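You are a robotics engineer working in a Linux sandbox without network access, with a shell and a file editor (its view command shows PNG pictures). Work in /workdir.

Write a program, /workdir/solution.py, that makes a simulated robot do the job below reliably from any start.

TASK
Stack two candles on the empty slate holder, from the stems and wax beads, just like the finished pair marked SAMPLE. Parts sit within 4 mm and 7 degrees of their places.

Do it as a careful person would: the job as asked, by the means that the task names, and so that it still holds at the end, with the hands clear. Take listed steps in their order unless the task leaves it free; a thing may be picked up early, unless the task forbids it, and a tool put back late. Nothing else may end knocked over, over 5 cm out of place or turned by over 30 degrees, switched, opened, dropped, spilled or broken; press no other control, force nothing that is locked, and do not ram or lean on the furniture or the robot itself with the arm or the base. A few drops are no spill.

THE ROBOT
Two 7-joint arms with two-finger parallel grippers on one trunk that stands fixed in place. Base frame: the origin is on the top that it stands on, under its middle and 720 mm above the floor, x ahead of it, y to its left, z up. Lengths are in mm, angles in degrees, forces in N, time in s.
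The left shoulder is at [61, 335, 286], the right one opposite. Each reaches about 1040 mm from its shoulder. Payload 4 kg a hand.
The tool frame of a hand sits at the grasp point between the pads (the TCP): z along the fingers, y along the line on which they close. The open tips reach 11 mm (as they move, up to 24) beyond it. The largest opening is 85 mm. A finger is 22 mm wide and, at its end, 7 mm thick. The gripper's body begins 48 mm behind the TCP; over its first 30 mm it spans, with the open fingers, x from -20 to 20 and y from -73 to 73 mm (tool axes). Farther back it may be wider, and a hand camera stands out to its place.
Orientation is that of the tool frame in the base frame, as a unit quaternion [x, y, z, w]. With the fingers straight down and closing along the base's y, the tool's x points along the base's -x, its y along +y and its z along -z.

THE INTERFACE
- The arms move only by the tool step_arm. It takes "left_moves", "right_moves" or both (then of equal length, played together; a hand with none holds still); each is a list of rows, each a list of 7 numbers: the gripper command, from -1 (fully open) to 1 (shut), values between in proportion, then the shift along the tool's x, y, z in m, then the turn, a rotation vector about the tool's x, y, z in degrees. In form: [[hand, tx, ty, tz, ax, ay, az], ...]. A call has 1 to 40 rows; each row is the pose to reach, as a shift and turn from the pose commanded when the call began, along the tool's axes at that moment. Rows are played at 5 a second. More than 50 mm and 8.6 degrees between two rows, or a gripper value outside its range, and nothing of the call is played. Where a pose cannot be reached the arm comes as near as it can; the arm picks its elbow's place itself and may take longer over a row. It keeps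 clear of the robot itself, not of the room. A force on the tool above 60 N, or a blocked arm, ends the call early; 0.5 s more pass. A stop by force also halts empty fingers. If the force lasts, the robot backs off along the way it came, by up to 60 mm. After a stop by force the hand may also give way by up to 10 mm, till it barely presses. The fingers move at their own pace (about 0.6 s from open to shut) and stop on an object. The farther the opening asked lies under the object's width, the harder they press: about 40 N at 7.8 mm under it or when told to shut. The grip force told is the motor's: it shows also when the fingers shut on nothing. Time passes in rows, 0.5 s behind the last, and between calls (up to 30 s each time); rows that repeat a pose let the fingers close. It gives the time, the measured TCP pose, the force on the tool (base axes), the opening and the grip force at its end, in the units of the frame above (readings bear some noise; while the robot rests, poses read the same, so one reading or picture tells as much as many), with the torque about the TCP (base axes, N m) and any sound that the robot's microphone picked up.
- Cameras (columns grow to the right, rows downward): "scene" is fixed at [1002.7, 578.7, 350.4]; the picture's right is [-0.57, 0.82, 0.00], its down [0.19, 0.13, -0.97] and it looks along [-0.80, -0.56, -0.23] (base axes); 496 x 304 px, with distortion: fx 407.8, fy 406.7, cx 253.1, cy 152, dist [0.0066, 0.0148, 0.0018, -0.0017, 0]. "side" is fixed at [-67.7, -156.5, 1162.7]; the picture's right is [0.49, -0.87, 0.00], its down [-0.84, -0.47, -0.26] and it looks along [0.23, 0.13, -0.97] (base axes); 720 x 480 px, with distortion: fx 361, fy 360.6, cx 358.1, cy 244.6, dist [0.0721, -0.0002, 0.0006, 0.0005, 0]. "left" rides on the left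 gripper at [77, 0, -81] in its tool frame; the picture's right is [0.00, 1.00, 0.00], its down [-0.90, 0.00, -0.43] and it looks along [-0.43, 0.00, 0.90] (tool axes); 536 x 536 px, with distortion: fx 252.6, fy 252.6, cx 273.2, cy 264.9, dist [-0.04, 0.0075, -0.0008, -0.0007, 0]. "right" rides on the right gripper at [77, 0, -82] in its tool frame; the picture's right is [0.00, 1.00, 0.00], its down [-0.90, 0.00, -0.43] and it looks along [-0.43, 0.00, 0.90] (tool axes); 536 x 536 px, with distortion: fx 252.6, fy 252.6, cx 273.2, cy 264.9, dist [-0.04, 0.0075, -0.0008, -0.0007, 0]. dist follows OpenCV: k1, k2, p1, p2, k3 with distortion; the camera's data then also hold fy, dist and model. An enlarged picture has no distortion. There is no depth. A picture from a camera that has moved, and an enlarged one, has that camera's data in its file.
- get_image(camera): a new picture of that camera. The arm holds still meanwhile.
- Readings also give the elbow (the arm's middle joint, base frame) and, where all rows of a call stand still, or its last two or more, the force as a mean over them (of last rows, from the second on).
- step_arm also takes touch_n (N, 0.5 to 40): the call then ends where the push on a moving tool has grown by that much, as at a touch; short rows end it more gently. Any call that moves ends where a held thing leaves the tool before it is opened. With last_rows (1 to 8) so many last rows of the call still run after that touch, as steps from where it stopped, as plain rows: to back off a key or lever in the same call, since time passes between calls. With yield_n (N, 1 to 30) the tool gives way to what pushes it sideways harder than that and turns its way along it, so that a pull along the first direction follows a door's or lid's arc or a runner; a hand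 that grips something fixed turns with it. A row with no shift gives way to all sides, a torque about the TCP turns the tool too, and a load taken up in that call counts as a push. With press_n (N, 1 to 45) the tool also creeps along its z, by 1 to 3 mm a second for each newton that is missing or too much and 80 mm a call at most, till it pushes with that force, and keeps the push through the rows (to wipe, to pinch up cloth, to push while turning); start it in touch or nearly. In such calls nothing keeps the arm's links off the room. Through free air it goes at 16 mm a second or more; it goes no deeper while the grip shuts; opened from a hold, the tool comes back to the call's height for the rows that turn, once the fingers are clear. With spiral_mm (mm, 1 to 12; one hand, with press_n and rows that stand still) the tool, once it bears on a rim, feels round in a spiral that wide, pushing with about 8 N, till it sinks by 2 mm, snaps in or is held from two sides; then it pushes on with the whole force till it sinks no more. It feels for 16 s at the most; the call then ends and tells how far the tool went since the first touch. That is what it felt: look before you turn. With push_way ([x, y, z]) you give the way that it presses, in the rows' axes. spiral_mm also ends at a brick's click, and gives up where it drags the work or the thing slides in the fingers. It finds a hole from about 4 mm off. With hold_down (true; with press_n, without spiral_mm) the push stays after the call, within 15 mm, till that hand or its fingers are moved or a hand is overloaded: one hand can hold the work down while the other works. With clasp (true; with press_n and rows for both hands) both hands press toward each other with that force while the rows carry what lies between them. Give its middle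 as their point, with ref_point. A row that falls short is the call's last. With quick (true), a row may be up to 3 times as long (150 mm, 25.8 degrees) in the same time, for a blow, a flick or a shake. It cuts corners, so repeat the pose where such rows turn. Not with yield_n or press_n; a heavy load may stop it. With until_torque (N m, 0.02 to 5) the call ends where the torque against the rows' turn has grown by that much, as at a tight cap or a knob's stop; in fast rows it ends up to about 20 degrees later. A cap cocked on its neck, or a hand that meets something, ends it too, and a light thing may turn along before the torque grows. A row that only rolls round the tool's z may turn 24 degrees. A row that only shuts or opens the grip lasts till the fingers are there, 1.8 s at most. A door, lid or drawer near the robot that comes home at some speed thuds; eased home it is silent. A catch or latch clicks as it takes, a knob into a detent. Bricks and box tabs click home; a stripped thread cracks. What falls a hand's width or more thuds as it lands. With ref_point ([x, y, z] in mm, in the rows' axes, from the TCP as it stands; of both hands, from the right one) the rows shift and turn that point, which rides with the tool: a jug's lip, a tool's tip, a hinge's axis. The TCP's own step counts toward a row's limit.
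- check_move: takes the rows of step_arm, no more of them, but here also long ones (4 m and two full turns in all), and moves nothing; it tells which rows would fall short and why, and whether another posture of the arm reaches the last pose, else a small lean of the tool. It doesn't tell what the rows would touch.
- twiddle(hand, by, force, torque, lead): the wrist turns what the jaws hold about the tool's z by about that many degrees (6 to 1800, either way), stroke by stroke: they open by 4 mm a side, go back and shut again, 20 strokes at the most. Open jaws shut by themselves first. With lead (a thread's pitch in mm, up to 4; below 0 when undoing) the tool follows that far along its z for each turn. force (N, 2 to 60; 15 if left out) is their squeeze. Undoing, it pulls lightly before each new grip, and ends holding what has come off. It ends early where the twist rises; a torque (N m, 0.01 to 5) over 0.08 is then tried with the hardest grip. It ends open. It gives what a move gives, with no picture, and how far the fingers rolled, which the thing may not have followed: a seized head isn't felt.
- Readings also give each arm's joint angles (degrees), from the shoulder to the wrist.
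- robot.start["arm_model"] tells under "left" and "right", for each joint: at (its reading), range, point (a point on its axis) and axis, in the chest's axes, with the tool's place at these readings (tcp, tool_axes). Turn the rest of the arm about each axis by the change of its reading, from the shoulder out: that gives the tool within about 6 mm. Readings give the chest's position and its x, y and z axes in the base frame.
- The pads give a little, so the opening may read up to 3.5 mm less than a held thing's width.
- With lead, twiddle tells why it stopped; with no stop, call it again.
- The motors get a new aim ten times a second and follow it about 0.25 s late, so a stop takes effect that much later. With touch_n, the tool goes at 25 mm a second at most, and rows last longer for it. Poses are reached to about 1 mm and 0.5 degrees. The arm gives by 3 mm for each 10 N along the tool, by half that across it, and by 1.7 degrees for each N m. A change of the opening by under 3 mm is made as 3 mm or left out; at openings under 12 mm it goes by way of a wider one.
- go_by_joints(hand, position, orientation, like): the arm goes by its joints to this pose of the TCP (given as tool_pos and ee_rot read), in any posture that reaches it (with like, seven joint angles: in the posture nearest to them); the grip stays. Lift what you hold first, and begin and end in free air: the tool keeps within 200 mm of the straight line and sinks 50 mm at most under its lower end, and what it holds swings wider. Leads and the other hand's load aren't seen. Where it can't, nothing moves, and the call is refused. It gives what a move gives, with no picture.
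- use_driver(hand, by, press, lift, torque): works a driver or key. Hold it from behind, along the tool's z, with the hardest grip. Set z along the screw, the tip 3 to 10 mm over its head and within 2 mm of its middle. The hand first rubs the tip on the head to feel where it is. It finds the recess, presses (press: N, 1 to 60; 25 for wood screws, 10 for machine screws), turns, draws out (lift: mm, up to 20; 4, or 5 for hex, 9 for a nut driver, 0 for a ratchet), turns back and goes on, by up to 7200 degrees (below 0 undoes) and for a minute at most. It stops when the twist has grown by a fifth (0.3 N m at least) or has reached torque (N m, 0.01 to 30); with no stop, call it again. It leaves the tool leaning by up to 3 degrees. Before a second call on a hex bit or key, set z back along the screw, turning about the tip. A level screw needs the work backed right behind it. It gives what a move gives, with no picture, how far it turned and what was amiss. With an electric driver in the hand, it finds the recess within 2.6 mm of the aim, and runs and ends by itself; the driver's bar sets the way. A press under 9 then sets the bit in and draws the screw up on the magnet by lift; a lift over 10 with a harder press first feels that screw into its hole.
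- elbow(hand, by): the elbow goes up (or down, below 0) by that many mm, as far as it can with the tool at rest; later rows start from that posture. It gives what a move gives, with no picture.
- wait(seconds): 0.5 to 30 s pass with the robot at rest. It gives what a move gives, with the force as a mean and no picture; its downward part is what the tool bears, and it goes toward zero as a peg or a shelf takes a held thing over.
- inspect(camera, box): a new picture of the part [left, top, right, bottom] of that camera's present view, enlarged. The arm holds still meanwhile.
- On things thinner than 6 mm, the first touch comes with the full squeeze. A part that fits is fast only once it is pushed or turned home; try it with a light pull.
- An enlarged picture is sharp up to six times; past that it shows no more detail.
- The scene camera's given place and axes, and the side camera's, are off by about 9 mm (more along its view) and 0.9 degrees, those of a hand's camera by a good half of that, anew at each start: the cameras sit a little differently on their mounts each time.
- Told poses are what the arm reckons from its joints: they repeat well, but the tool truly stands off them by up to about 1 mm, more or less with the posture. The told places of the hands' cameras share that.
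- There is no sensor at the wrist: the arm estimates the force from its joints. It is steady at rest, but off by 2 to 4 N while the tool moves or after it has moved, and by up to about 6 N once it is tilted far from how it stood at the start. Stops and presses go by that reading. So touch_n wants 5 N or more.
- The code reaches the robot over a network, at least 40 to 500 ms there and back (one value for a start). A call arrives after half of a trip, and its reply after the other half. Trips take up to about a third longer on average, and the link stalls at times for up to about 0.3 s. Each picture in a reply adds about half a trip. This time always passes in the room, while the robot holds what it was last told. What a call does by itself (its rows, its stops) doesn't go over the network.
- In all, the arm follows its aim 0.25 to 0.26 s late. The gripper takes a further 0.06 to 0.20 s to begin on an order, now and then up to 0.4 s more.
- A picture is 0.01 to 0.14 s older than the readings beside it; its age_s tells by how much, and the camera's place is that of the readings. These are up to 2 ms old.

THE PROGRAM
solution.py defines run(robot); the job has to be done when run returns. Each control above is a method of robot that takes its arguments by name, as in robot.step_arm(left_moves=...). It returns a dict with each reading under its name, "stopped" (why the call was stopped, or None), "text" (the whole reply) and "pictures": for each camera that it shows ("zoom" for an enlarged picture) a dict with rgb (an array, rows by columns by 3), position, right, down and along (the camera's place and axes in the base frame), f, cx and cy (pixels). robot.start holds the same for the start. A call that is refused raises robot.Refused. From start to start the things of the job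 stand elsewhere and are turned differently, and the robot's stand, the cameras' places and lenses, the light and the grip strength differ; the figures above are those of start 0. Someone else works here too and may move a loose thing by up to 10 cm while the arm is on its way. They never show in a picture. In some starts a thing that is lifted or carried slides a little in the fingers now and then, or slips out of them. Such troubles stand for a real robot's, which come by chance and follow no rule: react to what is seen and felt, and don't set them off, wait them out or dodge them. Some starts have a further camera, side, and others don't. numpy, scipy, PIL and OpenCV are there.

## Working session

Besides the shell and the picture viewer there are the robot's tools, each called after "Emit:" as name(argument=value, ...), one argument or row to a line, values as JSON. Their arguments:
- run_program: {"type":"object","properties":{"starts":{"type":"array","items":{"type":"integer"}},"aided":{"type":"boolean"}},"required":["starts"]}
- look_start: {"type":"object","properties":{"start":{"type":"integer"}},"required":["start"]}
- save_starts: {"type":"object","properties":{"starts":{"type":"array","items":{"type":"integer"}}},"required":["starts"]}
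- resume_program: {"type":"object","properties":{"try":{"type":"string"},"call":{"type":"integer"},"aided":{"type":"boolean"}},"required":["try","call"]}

Start 0 reads:
time_s: 0.0
left_tool_pos: [517.7, 449.1, 275.1]
left_ee_rot: [0.0, 1.0, 0.0, 0.0]
left_ft_force: [0.0, 0.0, 0.0]
left_wrist_torque: [0.0, 0.0, 0.0]
left_opening: 85.3
left_grip_force: 0.1
left_joint angles: [8.9, 26.2, 36.8, 82.9, -15.8, 76.1, -151.1]
left_elbow: [247.9, 307.1, 662.1]
right_tool_pos: [367.3, -82.4, 335.6]
right_ee_rot: [0.0, 1.0, 0.0, 0.001]
right_ft_force: [0.0, 0.0, 0.0]
right_wrist_torque: [0.0, 0.0, 0.0]
right_opening: 85.3
right_grip_force: 0.1
right_joint angles: [24.8, 12.5, -17.6, 87.7, 3.8, 80.3, 137.3]
right_elbow: [143.9, -298.1, 697.1]
chest position: [-0.0, -0.0, 285.7]
chest axes: [[1.0, 0.0, 0.0], [0.0, 1.0, 0.0], [0.0, 0.0, 1.0]]
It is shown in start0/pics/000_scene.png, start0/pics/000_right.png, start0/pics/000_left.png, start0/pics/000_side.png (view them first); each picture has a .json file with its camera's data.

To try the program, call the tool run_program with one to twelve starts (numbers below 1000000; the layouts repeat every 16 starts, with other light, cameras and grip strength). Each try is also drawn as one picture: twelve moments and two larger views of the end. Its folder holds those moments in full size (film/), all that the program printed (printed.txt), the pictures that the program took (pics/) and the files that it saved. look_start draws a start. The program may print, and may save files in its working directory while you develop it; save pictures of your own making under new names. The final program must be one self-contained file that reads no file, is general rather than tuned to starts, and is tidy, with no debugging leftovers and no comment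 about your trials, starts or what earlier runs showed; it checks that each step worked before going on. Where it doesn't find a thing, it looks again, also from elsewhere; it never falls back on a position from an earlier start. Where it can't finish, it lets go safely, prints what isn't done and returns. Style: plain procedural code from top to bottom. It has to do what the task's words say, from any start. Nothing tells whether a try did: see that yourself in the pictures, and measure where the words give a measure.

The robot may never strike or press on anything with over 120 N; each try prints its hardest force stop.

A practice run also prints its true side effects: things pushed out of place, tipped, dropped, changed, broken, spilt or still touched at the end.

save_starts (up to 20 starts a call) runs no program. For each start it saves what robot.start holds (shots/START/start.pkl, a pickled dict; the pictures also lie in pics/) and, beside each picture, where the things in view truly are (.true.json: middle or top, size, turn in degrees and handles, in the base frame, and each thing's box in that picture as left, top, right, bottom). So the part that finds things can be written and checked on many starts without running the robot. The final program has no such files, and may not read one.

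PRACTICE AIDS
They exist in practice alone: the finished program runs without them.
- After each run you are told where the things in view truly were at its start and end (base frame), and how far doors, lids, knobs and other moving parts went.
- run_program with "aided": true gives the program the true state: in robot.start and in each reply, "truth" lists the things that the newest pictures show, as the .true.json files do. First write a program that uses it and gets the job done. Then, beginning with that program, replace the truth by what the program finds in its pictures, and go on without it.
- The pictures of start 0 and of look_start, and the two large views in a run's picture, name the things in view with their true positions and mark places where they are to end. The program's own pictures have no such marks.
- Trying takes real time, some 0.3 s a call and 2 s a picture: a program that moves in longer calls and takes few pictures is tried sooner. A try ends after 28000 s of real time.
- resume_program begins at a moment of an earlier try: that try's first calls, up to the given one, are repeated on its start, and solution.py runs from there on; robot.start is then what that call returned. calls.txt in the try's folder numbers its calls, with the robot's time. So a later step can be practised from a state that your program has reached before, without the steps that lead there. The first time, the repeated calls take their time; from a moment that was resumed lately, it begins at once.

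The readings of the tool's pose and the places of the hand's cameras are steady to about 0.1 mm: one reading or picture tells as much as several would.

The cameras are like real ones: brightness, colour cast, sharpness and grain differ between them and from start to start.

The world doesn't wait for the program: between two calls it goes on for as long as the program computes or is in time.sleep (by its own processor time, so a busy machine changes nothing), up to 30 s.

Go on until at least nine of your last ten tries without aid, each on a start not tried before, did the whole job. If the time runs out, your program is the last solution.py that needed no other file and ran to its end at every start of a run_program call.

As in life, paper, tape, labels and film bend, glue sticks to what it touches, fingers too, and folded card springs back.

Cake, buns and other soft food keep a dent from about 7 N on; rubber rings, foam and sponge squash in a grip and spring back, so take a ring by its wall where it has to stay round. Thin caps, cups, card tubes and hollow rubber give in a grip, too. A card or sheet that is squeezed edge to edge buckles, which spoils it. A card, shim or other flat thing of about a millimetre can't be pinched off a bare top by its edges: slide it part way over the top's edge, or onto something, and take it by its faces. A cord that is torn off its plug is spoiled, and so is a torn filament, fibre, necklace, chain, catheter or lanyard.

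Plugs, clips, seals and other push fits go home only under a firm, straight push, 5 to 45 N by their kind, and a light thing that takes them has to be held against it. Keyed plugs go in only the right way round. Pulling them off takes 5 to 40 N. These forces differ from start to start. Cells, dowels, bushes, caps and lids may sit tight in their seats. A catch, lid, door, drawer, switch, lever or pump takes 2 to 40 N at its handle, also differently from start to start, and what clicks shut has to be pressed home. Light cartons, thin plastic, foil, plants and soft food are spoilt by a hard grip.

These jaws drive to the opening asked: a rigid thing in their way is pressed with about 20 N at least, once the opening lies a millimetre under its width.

```bash
cd /workdir && ls -laR . | head -50 && for f in start0/pics/*.json; do echo $f; cat $f; echo; done
```

```text
.:
total 16
drwxr-xr-x  4 agent agent 4096 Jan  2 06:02 .
drwxr-xr-x 22 root  root  4096 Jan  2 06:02 ..
drwxr-xr-x  2 agent agent 4096 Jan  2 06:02 pics
drwxr-xr-x  3 agent agent 4096 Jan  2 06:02 start0

./pics:
total 8
drwxr-xr-x 2 agent agent 4096 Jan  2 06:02 .
drwxr-xr-x 4 agent agent 4096 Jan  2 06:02 ..

./start0:
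total 12
drwxr-xr-x 3 agent agent 4096 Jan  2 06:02 .
drwxr-xr-x 4 agent agent 4096 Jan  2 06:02 ..
drwxr-xr-x 2 agent agent 4096 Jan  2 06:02 pics

./start0/pics:
total 1472
drwxr-xr-x 2 agent agent   4096 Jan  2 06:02 .
drwxr-xr-x 3 agent agent   4096 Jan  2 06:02 ..
-rw-r--r-- 1 agent agent    268 Jan  1  1970 000_left.json
-rw-r--r-- 1 agent agent 330890 Jan  1  1970 000_left.png
-rw-r--r-- 1 agent agent    264 Jan  1  1970 000_right.json
-rw-r--r-- 1 agent agent 433860 Jan  1  1970 000_right.png
-rw-r--r-- 1 agent agent    272 Jan  1  1970 000_scene.json
-rw-r--r-- 1 agent agent 212524 Jan  1  1970 000_scene.png
-rw-r--r-- 1 agent agent    274 Jan  1  1970 000_side.json
-rw-r--r-- 1 agent agent 500838 Jan  1  1970 000_side.png
start0/pics/000_left.json
{"position": [441.0, 448.6, 355.7], "right": [-0.0004, 1.0, -0.0002], "down": [0.9022, 0.0005, 0.4313], "along": [0.4313, 0.0, -0.9022], "f": 252.6, "cx": 273.2, "cy": 264.9, "fy": 252.6, "dist": [-0.04, 0.0075, -0.0008, -0.0007, 0], "model": "radial", "age_s": 0.118}
start0/pics/000_right.json
{"position": [291.0, -82.6, 416.2], "right": [-0.0005, 1.0, 0.0], "down": [0.902, 0.0005, 0.4318], "along": [0.4318, 0.0002, -0.902], "f": 252.6, "cx": 273.2, "cy": 264.9, "fy": 252.6, "dist": [-0.04, 0.0075, -0.0008, -0.0007, 0], "model": "radial", "age_s": 0.12}
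start0/pics/000_scene.json
{"position": [1002.7, 578.7, 350.4], "right": [-0.5723, 0.8201, 0.0], "down": [0.1886, 0.1316, -0.9732], "along": [-0.7981, -0.5569, -0.23], "f": 407.8, "cx": 253.1, "cy": 152.0, "fy": 406.7, "dist": [0.0066, 0.0148, 0.0018, -0.0017, 0], "model": "radial", "age_s": 0.103}
start0/pics/000_side.json
{"position": [-67.7, -156.5, 1162.7], "right": [0.4916, -0.8708, 0.0], "down": [-0.841, -0.4748, -0.2593], "along": [0.2258, 0.1275, -0.9658], "f": 361.0, "cx": 358.1, "cy": 244.6, "fy": 360.6, "dist": [0.0721, -0.0002, 0.0006, 0.0005, 0], "model": "radial", "age_s": 0.103}
```

View /workdir/start0/pics/000_scene.png

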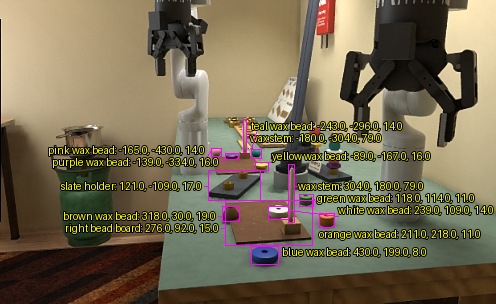

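View /workdir/start0/pics/000_right.png

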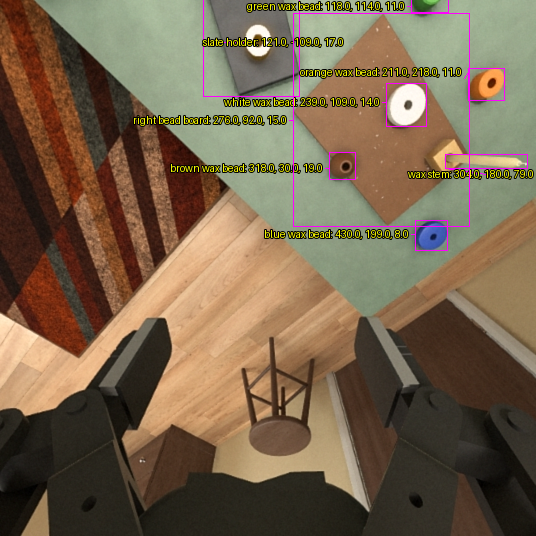

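View /workdir/start0/pics/000_left.png

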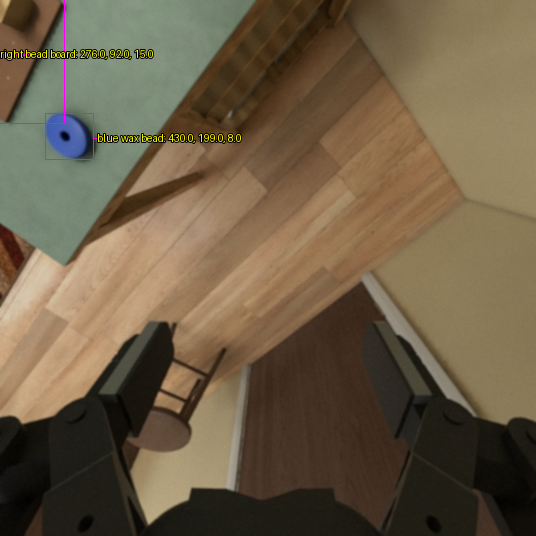

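View /workdir/start0/pics/000_side.png

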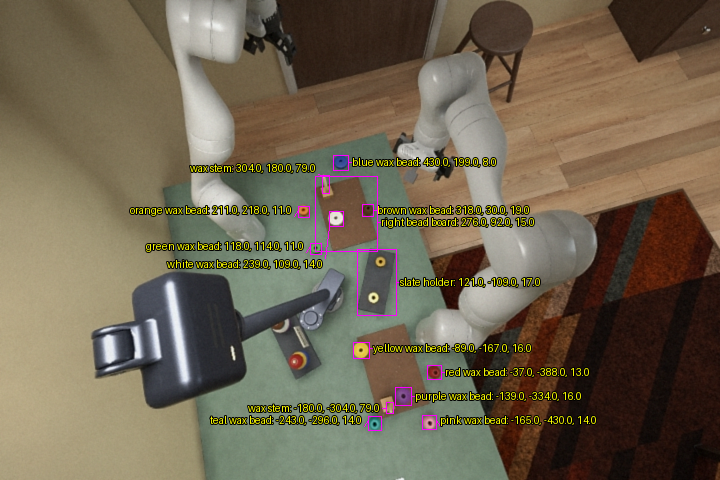

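Emit:
save_starts(
  starts=[0,1,2,3,4,5,6,7,8,9,10,11,12,13,14,15],
)

```text
shots/0: start.pkl, pics/000_scene.true.json, pics/000_right.true.json, pics/000_left.true.json, pics/000_side.true.json
shots/1: start.pkl, pics/000_scene.true.json, pics/000_right.true.json, pics/000_left.true.json, pics/000_side.true.json
shots/2: start.pkl, pics/000_scene.true.json, pics/000_right.true.json, pics/000_left.true.json, pics/000_side.true.json
shots/3: start.pkl, pics/000_scene.true.json, pics/000_right.true.json, pics/000_left.true.json, pics/000_side.true.json
shots/4: start.pkl, pics/000_scene.true.json, pics/000_right.true.json, pics/000_left.true.json, pics/000_side.true.json
shots/5: start.pkl, pics/000_scene.true.json, pics/000_right.true.json, pics/000_left.true.json, pics/000_side.true.json
shots/6: start.pkl, pics/000_scene.true.json, pics/000_right.true.json, pics/000_left.true.json, pics/000_side.true.json
shots/7: start.pkl, pics/000_scene.true.json, pics/000_right.true.json, pics/000_left.true.json, pics/000_side.true.json
shots/8: start.pkl, pics/000_scene.true.json, pics/000_right.true.json, pics/000_left.true.json, pics/000_side.true.json
shots/9: start.pkl, pics/000_scene.true.json, pics/000_right.true.json, pics/000_left.true.json, pics/000_side.true.json
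shots/10: start.pkl, pics/000_scene.true.json, pics/000_right.true.json, pics/000_left.true.json, pics/000_side.true.json
shots/11: start.pkl, pics/000_scene.true.json, pics/000_right.true.json, pics/000_left.true.json, pics/000_side.true.json
shots/12: start.pkl, pics/000_scene.true.json, pics/000_right.true.json, pics/000_left.true.json, pics/000_side.true.json
shots/13: start.pkl, pics/000_scene.true.json, pics/000_right.true.json, pics/000_left.true.json, pics/000_side.true.json
shots/14: start.pkl, pics/000_scene.true.json, pics/000_right.true.json, pics/000_left.true.json, pics/000_side.true.json
shots/15: start.pkl, pics/000_scene.true.json, pics/000_right.true.json, pics/000_left.true.json, pics/000_side.true.json
```

```bash
cd /workdir && ls -R shots/0 shots/1; cat shots/0/pics/000_side.true.json; echo; python3 -c "
import pickle
d=pickle.load(open('shots/0/start.pkl','rb'))
for k,v in d.items():
    if k=='pictures':
        for c,p in v.items(): print(c,{a:(b.shape if a=='rgb' else b) for a,b in p.items()})
    else: print(k,repr(v))
"; nproc; free -g; python3 -c "import cv2,scipy,numpy,sys;print(cv2.__version__,scipy.__version__,numpy.__version__,sys.version)"; pip list 2>/dev/null
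```

```text
shots/0:
pics
start.pkl

shots/0/pics:
000_left.json
000_left.png
000_left.true.json
000_right.json
000_right.png
000_right.true.json
000_scene.json
000_scene.png
000_scene.true.json
000_side.json
000_side.png
000_side.true.json

shots/1:
pics
start.pkl

shots/1/pics:
000_left.json
000_left.png
000_left.true.json
000_right.json
000_right.png
000_right.true.json
000_scene.json
000_scene.png
000_scene.true.json
000_side.json
000_side.png
000_side.true.json
{"time_s": 0.0, "things": [{"name": "slate holder", "centre": [121.0, -109.0, 17.0], "size": [200.0, 85.0, 34.0], "yaw": -163.0, "tilt": 0, "foot_top_z": [0.0, 34.0], "box": [357, 249, 396, 315]}, {"name": "wax stem", "centre": [-180.0, -304.0, 79.0], "size": [10.0, 10.0, 146.0], "yaw": 135.0, "tilt": 0, "foot_top_z": [6.0, 152.0], "box": [386, 402, 393, 413]}, {"name": "wax stem", "centre": [304.0, 180.0, 79.0], "size": [10.0, 10.0, 146.0], "yaw": 135.0, "tilt": 0, "foot_top_z": [6.0, 152.0], "box": [322, 175, 329, 193]}, {"name": "blue wax bead", "centre": [430.0, 199.0, 8.0], "size": [50.0, 50.0, 16.0], "yaw": -72.0, "tilt": 0, "foot_top_z": [0.0, 16.0], "box": [333, 155, 348, 170]}, {"name": "pink wax bead", "centre": [-165.0, -430.0, 14.0], "size": [36.0, 36.0, 28.0], "yaw": -139.0, "tilt": 0, "foot_top_z": [0.0, 28.0], "box": [422, 415, 436, 429]}, {"name": "yellow wax bead", "centre": [-89.0, -167.0, 16.0], "size": [45.0, 45.0, 20.0], "yaw": -162.0, "tilt": 0, "foot_top_z": [6.0, 26.0], "box": [353, 342, 369, 358]}, {"name": "green wax bead", "centre": [118.0, 114.0, 11.0], "size": [33.0, 33.0, 22.0], "yaw": 31.0, "tilt": 0, "foot_top_z": [0.0, 22.0], "box": [310, 243, 321, 254]}, {"name": "red wax bead", "centre": [-37.0, -388.0, 13.0], "size": [38.0, 38.0, 26.0], "yaw": 37.0, "tilt": 0, "foot_top_z":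 [0.0, 26.0], "box": [427, 365, 441, 379]}, {"name": "purple wax bead", "centre": [-139.0, -334.0, 16.0], "size": [45.0, 45.0, 20.0], "yaw": 138.0, "tilt": 0, "foot_top_z": [6.0, 26.0], "box": [395, 387, 411, 405]}, {"name": "orange wax bead", "centre": [211.0, 218.0, 11.0], "size": [33.0, 33.0, 22.0], "yaw": -169.0, "tilt": 0, "foot_top_z": [0.0, 22.0], "box": [298, 206, 309, 217]}, {"name": "white wax bead", "centre": [239.0, 109.0, 14.0], "size": [50.0, 50.0, 16.0], "yaw": 54.0, "tilt": 0, "foot_top_z": [6.0, 22.0], "box": [329, 211, 343, 226]}, {"name": "teal wax bead", "centre": [-243.0, -296.0, 14.0], "size": [36.0, 36.0, 28.0], "yaw": 50.0, "tilt": 0, "foot_top_z": [0.0, 28.0], "box": [368, 416, 381, 430]}, {"name": "brown wax bead", "centre": [318.0, 30.0, 19.0], "size": [38.0, 38.0, 26.0], "yaw": -109.0, "tilt": 0, "foot_top_z": [6.0, 32.0], "box": [362, 204, 373, 216]}, {"name": "right bead board", "centre": [276.0, 92.0, 15.0], "size": [235.0, 155.0, 30.0], "yaw": 45.0, "tilt": 0, "foot_top_z": [0.0, 30.0], "box": [315, 176, 377, 251]}]}
stopped None
text 'time_s: 0.0\nleft_tool_pos: [517.7, 449.1, 275.1]\nleft_ee_rot: [0.0, 1.0, 0.0, 0.0]\nleft_ft_force: [0.0, 0.0, 0.0]\nleft_wrist_torque: [0.0, 0.0, 0.0]\nleft_opening: 85.3\nleft_grip_force: 0.1\nleft_joint angles: [8.9, 26.2, 36.8, 82.9, -15.8, 76.1, -151.1]\nleft_elbow: [247.9, 307.1, 662.1]\nright_tool_pos: [367.3, -82.4, 335.6]\nright_ee_rot: [0.0, 1.0, 0.0, 0.001]\nright_ft_force: [0.0, 0.0, 0.0]\nright_wrist_torque: [0.0, 0.0, 0.0]\nright_opening: 85.3\nright_grip_force: 0.1\nright_joint angles: [24.8, 12.5, -17.6, 87.7, 3.8, 80.3, 137.3]\nright_elbow: [143.9, -298.1, 697.1]\nchest position: [-0.0, -0.0, 285.7]\nchest axes: [[1.0, 0.0, 0.0], [0.0, 1.0, 0.0], [0.0, 0.0, 1.0]]'
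time_s 0.0
left_tool_pos [517.7, 449.1, 275.1]
left_ee_rot [0.0, 1.0, 0.0, 0.0]
left_ft_force [0.0, 0.0, 0.0]
left_wrist_torque [0.0, 0.0, 0.0]
left_opening 85.3
left_grip_force 0.1
left_joint angles [8.9, 26.2, 36.8, 82.9, -15.8, 76.1, -151.1]
left_elbow [247.9, 307.1, 662.1]
right_tool_pos [367.3, -82.4, 335.6]
right_ee_rot [0.0, 1.0, 0.0, 0.001]
right_ft_force [0.0, 0.0, 0.0]
right_wrist_torque [0.0, 0.0, 0.0]
right_opening 85.3
right_grip_force 0.1
right_joint angles [24.8, 12.5, -17.6, 87.7, 3.8, 80.3, 137.3]
right_elbow [143.9, -298.1, 697.1]
chest position [-0.0, -0.0, 285.7]
chest axes [[1.0, 0.0, 0.0], [0.0, 1.0, 0.0], [0.0, 0.0, 1.0]]
scene {'position': array([1002.7,  578.7,  350.4]), 'right': array([-0.5723,  0.8201,  0.    ]), 'down': array([ 0.1886,  0.1316, -0.9732]), 'along': array([-0.7981, -0.5569, -0.23  ]), 'f': 407.8, 'cx': 253.1, 'cy': 152.0, 'fy': 406.7, 'dist': array([ 0.0066,  0.0148,  0.0018, -0.0017,  0.    ]), 'model': 'radial', 'age_s': 0.103, 'rgb': (304, 496, 3)}
right {'position': array([291. , -82.6, 416.2]), 'right': array([-5.e-04,  1.e+00,  0.e+00]), 'down': array([9.020e-01, 5.000e-04, 4.318e-01]), 'along': array([ 4.318e-01,  2.000e-04, -9.020e-01]), 'f': 252.6, 'cx': 273.2, 'cy': 264.9, 'fy': 252.6, 'dist': array([-0.04  ,  0.0075, -0.0008, -0.0007,  0.    ]), 'model': 'radial', 'age_s': 0.12, 'rgb': (536, 536, 3)}
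left {'position': array([441. , 448.6, 355.7]), 'right': array([-4.e-04,  1.e+00, -2.e-04]), 'down': array([9.022e-01, 5.000e-04, 4.313e-01]), 'along': array([ 0.4313,  0.    , -0.9022]), 'f': 252.6, 'cx': 273.2, 'cy': 264.9, 'fy': 252.6, 'dist': array([-0.04  ,  0.0075, -0.0008, -0.0007,  0.    ]), 'model': 'radial', 'age_s': 0.118, 'rgb': (536, 536, 3)}
side {'position': array([ -67.7, -156.5, 1162.7]), 'right': array([ 0.4916, -0.8708,  0.    ]), 'down': array([-0.841 , -0.4748, -0.2593]), 'along': array([ 0.2258,  0.1275, -0.9658]), 'f': 361.0, 'cx': 358.1, 'cy': 244.6, 'fy': 360.6, 'dist': array([ 0.0721, -0.0002,  0.0006,  0.0005,  0.    ]), 'model': 'radial', 'age_s': 0.103, 'rgb': (480, 720, 3)}
arm_model {'left': {'at': [8.86, 26.19, 36.82, 82.91, -15.83, 76.1, -151.08], 'range': [[-175.0, 175.0], [-126.0, 126.0], [-175.0, 175.0], [2.0, 145.0], [-175.0, 175.0], [-117.0, 117.0], [-175.0, 175.0]], 'point': [[60.0, 330.0, -128.3], [60.8, 335.3, 0.0], [153.6, 327.3, 188.8], [247.9, 307.4, 375.9], [427.6, 399.7, 324.2], [517.7, 449.3, 298.8], [517.9, 449.1, 131.4]], 'axis': [[0.0, 0.0, -1.0], [0.154, 0.9881, 0.0], [0.4361, -0.068, 0.8973], [-0.4081, 0.8738, 0.2645], [0.8497, 0.4695, -0.2399], [-0.4837, 0.8753, -0.0003], [0.0005, 0.0, -1.0]], 'slides': [False, False, False, False, False, False, False], 'tcp': [517.9, 449.1, -10.7], 'tool_axes': [[-1.0, 0.0, -0.0005], [0.0, 1.0, 0.0], [0.0005, 0.0, -1.0]]}, 'right': {'at': [24.84, 12.54, -17.61, 87.66, 3.84, 80.33, 137.31], 'range': [[-175.0, 175.0], [-126.0, 126.0], [-175.0, 175.0], [2.0, 145.0], [-175.0, 175.0], [-117.0, 117.0], [-175.0, 175.0]], 'point': [[60.0, -330.0, -128.3], [62.3, -334.9, 0.0], [106.4, -321.5, 205.4], [143.6, -297.6, 411.2], [290.4, -153.5, 376.8], [367.0, -82.6, 359.1], [367.1, -82.4, 191.7]],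 'axis': [[0.0, 0.0, 1.0], [-0.42, 0.9075, 0.0], [-0.197, -0.0912, -0.9761], [-0.6684, 0.7409, 0.0657], [-0.7247, -0.6686, 0.1669], [-0.6781, 0.735, -0.0003], [-0.001, -0.0004, 1.0]], 'slides': [False, False, False, False, False, False, False], 'tcp': [367.2, -82.3, 49.6], 'tool_axes': [[-1.0, -0.0002, -0.001], [-0.0002, 1.0, 0.0004], [0.001, 0.0004, -1.0]]}}
2
               total        used        free      shared  buff/cache   available
Mem:               3           0           3           0           0           3
Swap:              0           0           0
4.12.0 1.16.1 2.3.5 3.13.15 (main, Aug  5 2026, 12:25:43) [GCC 15.3.0]
```

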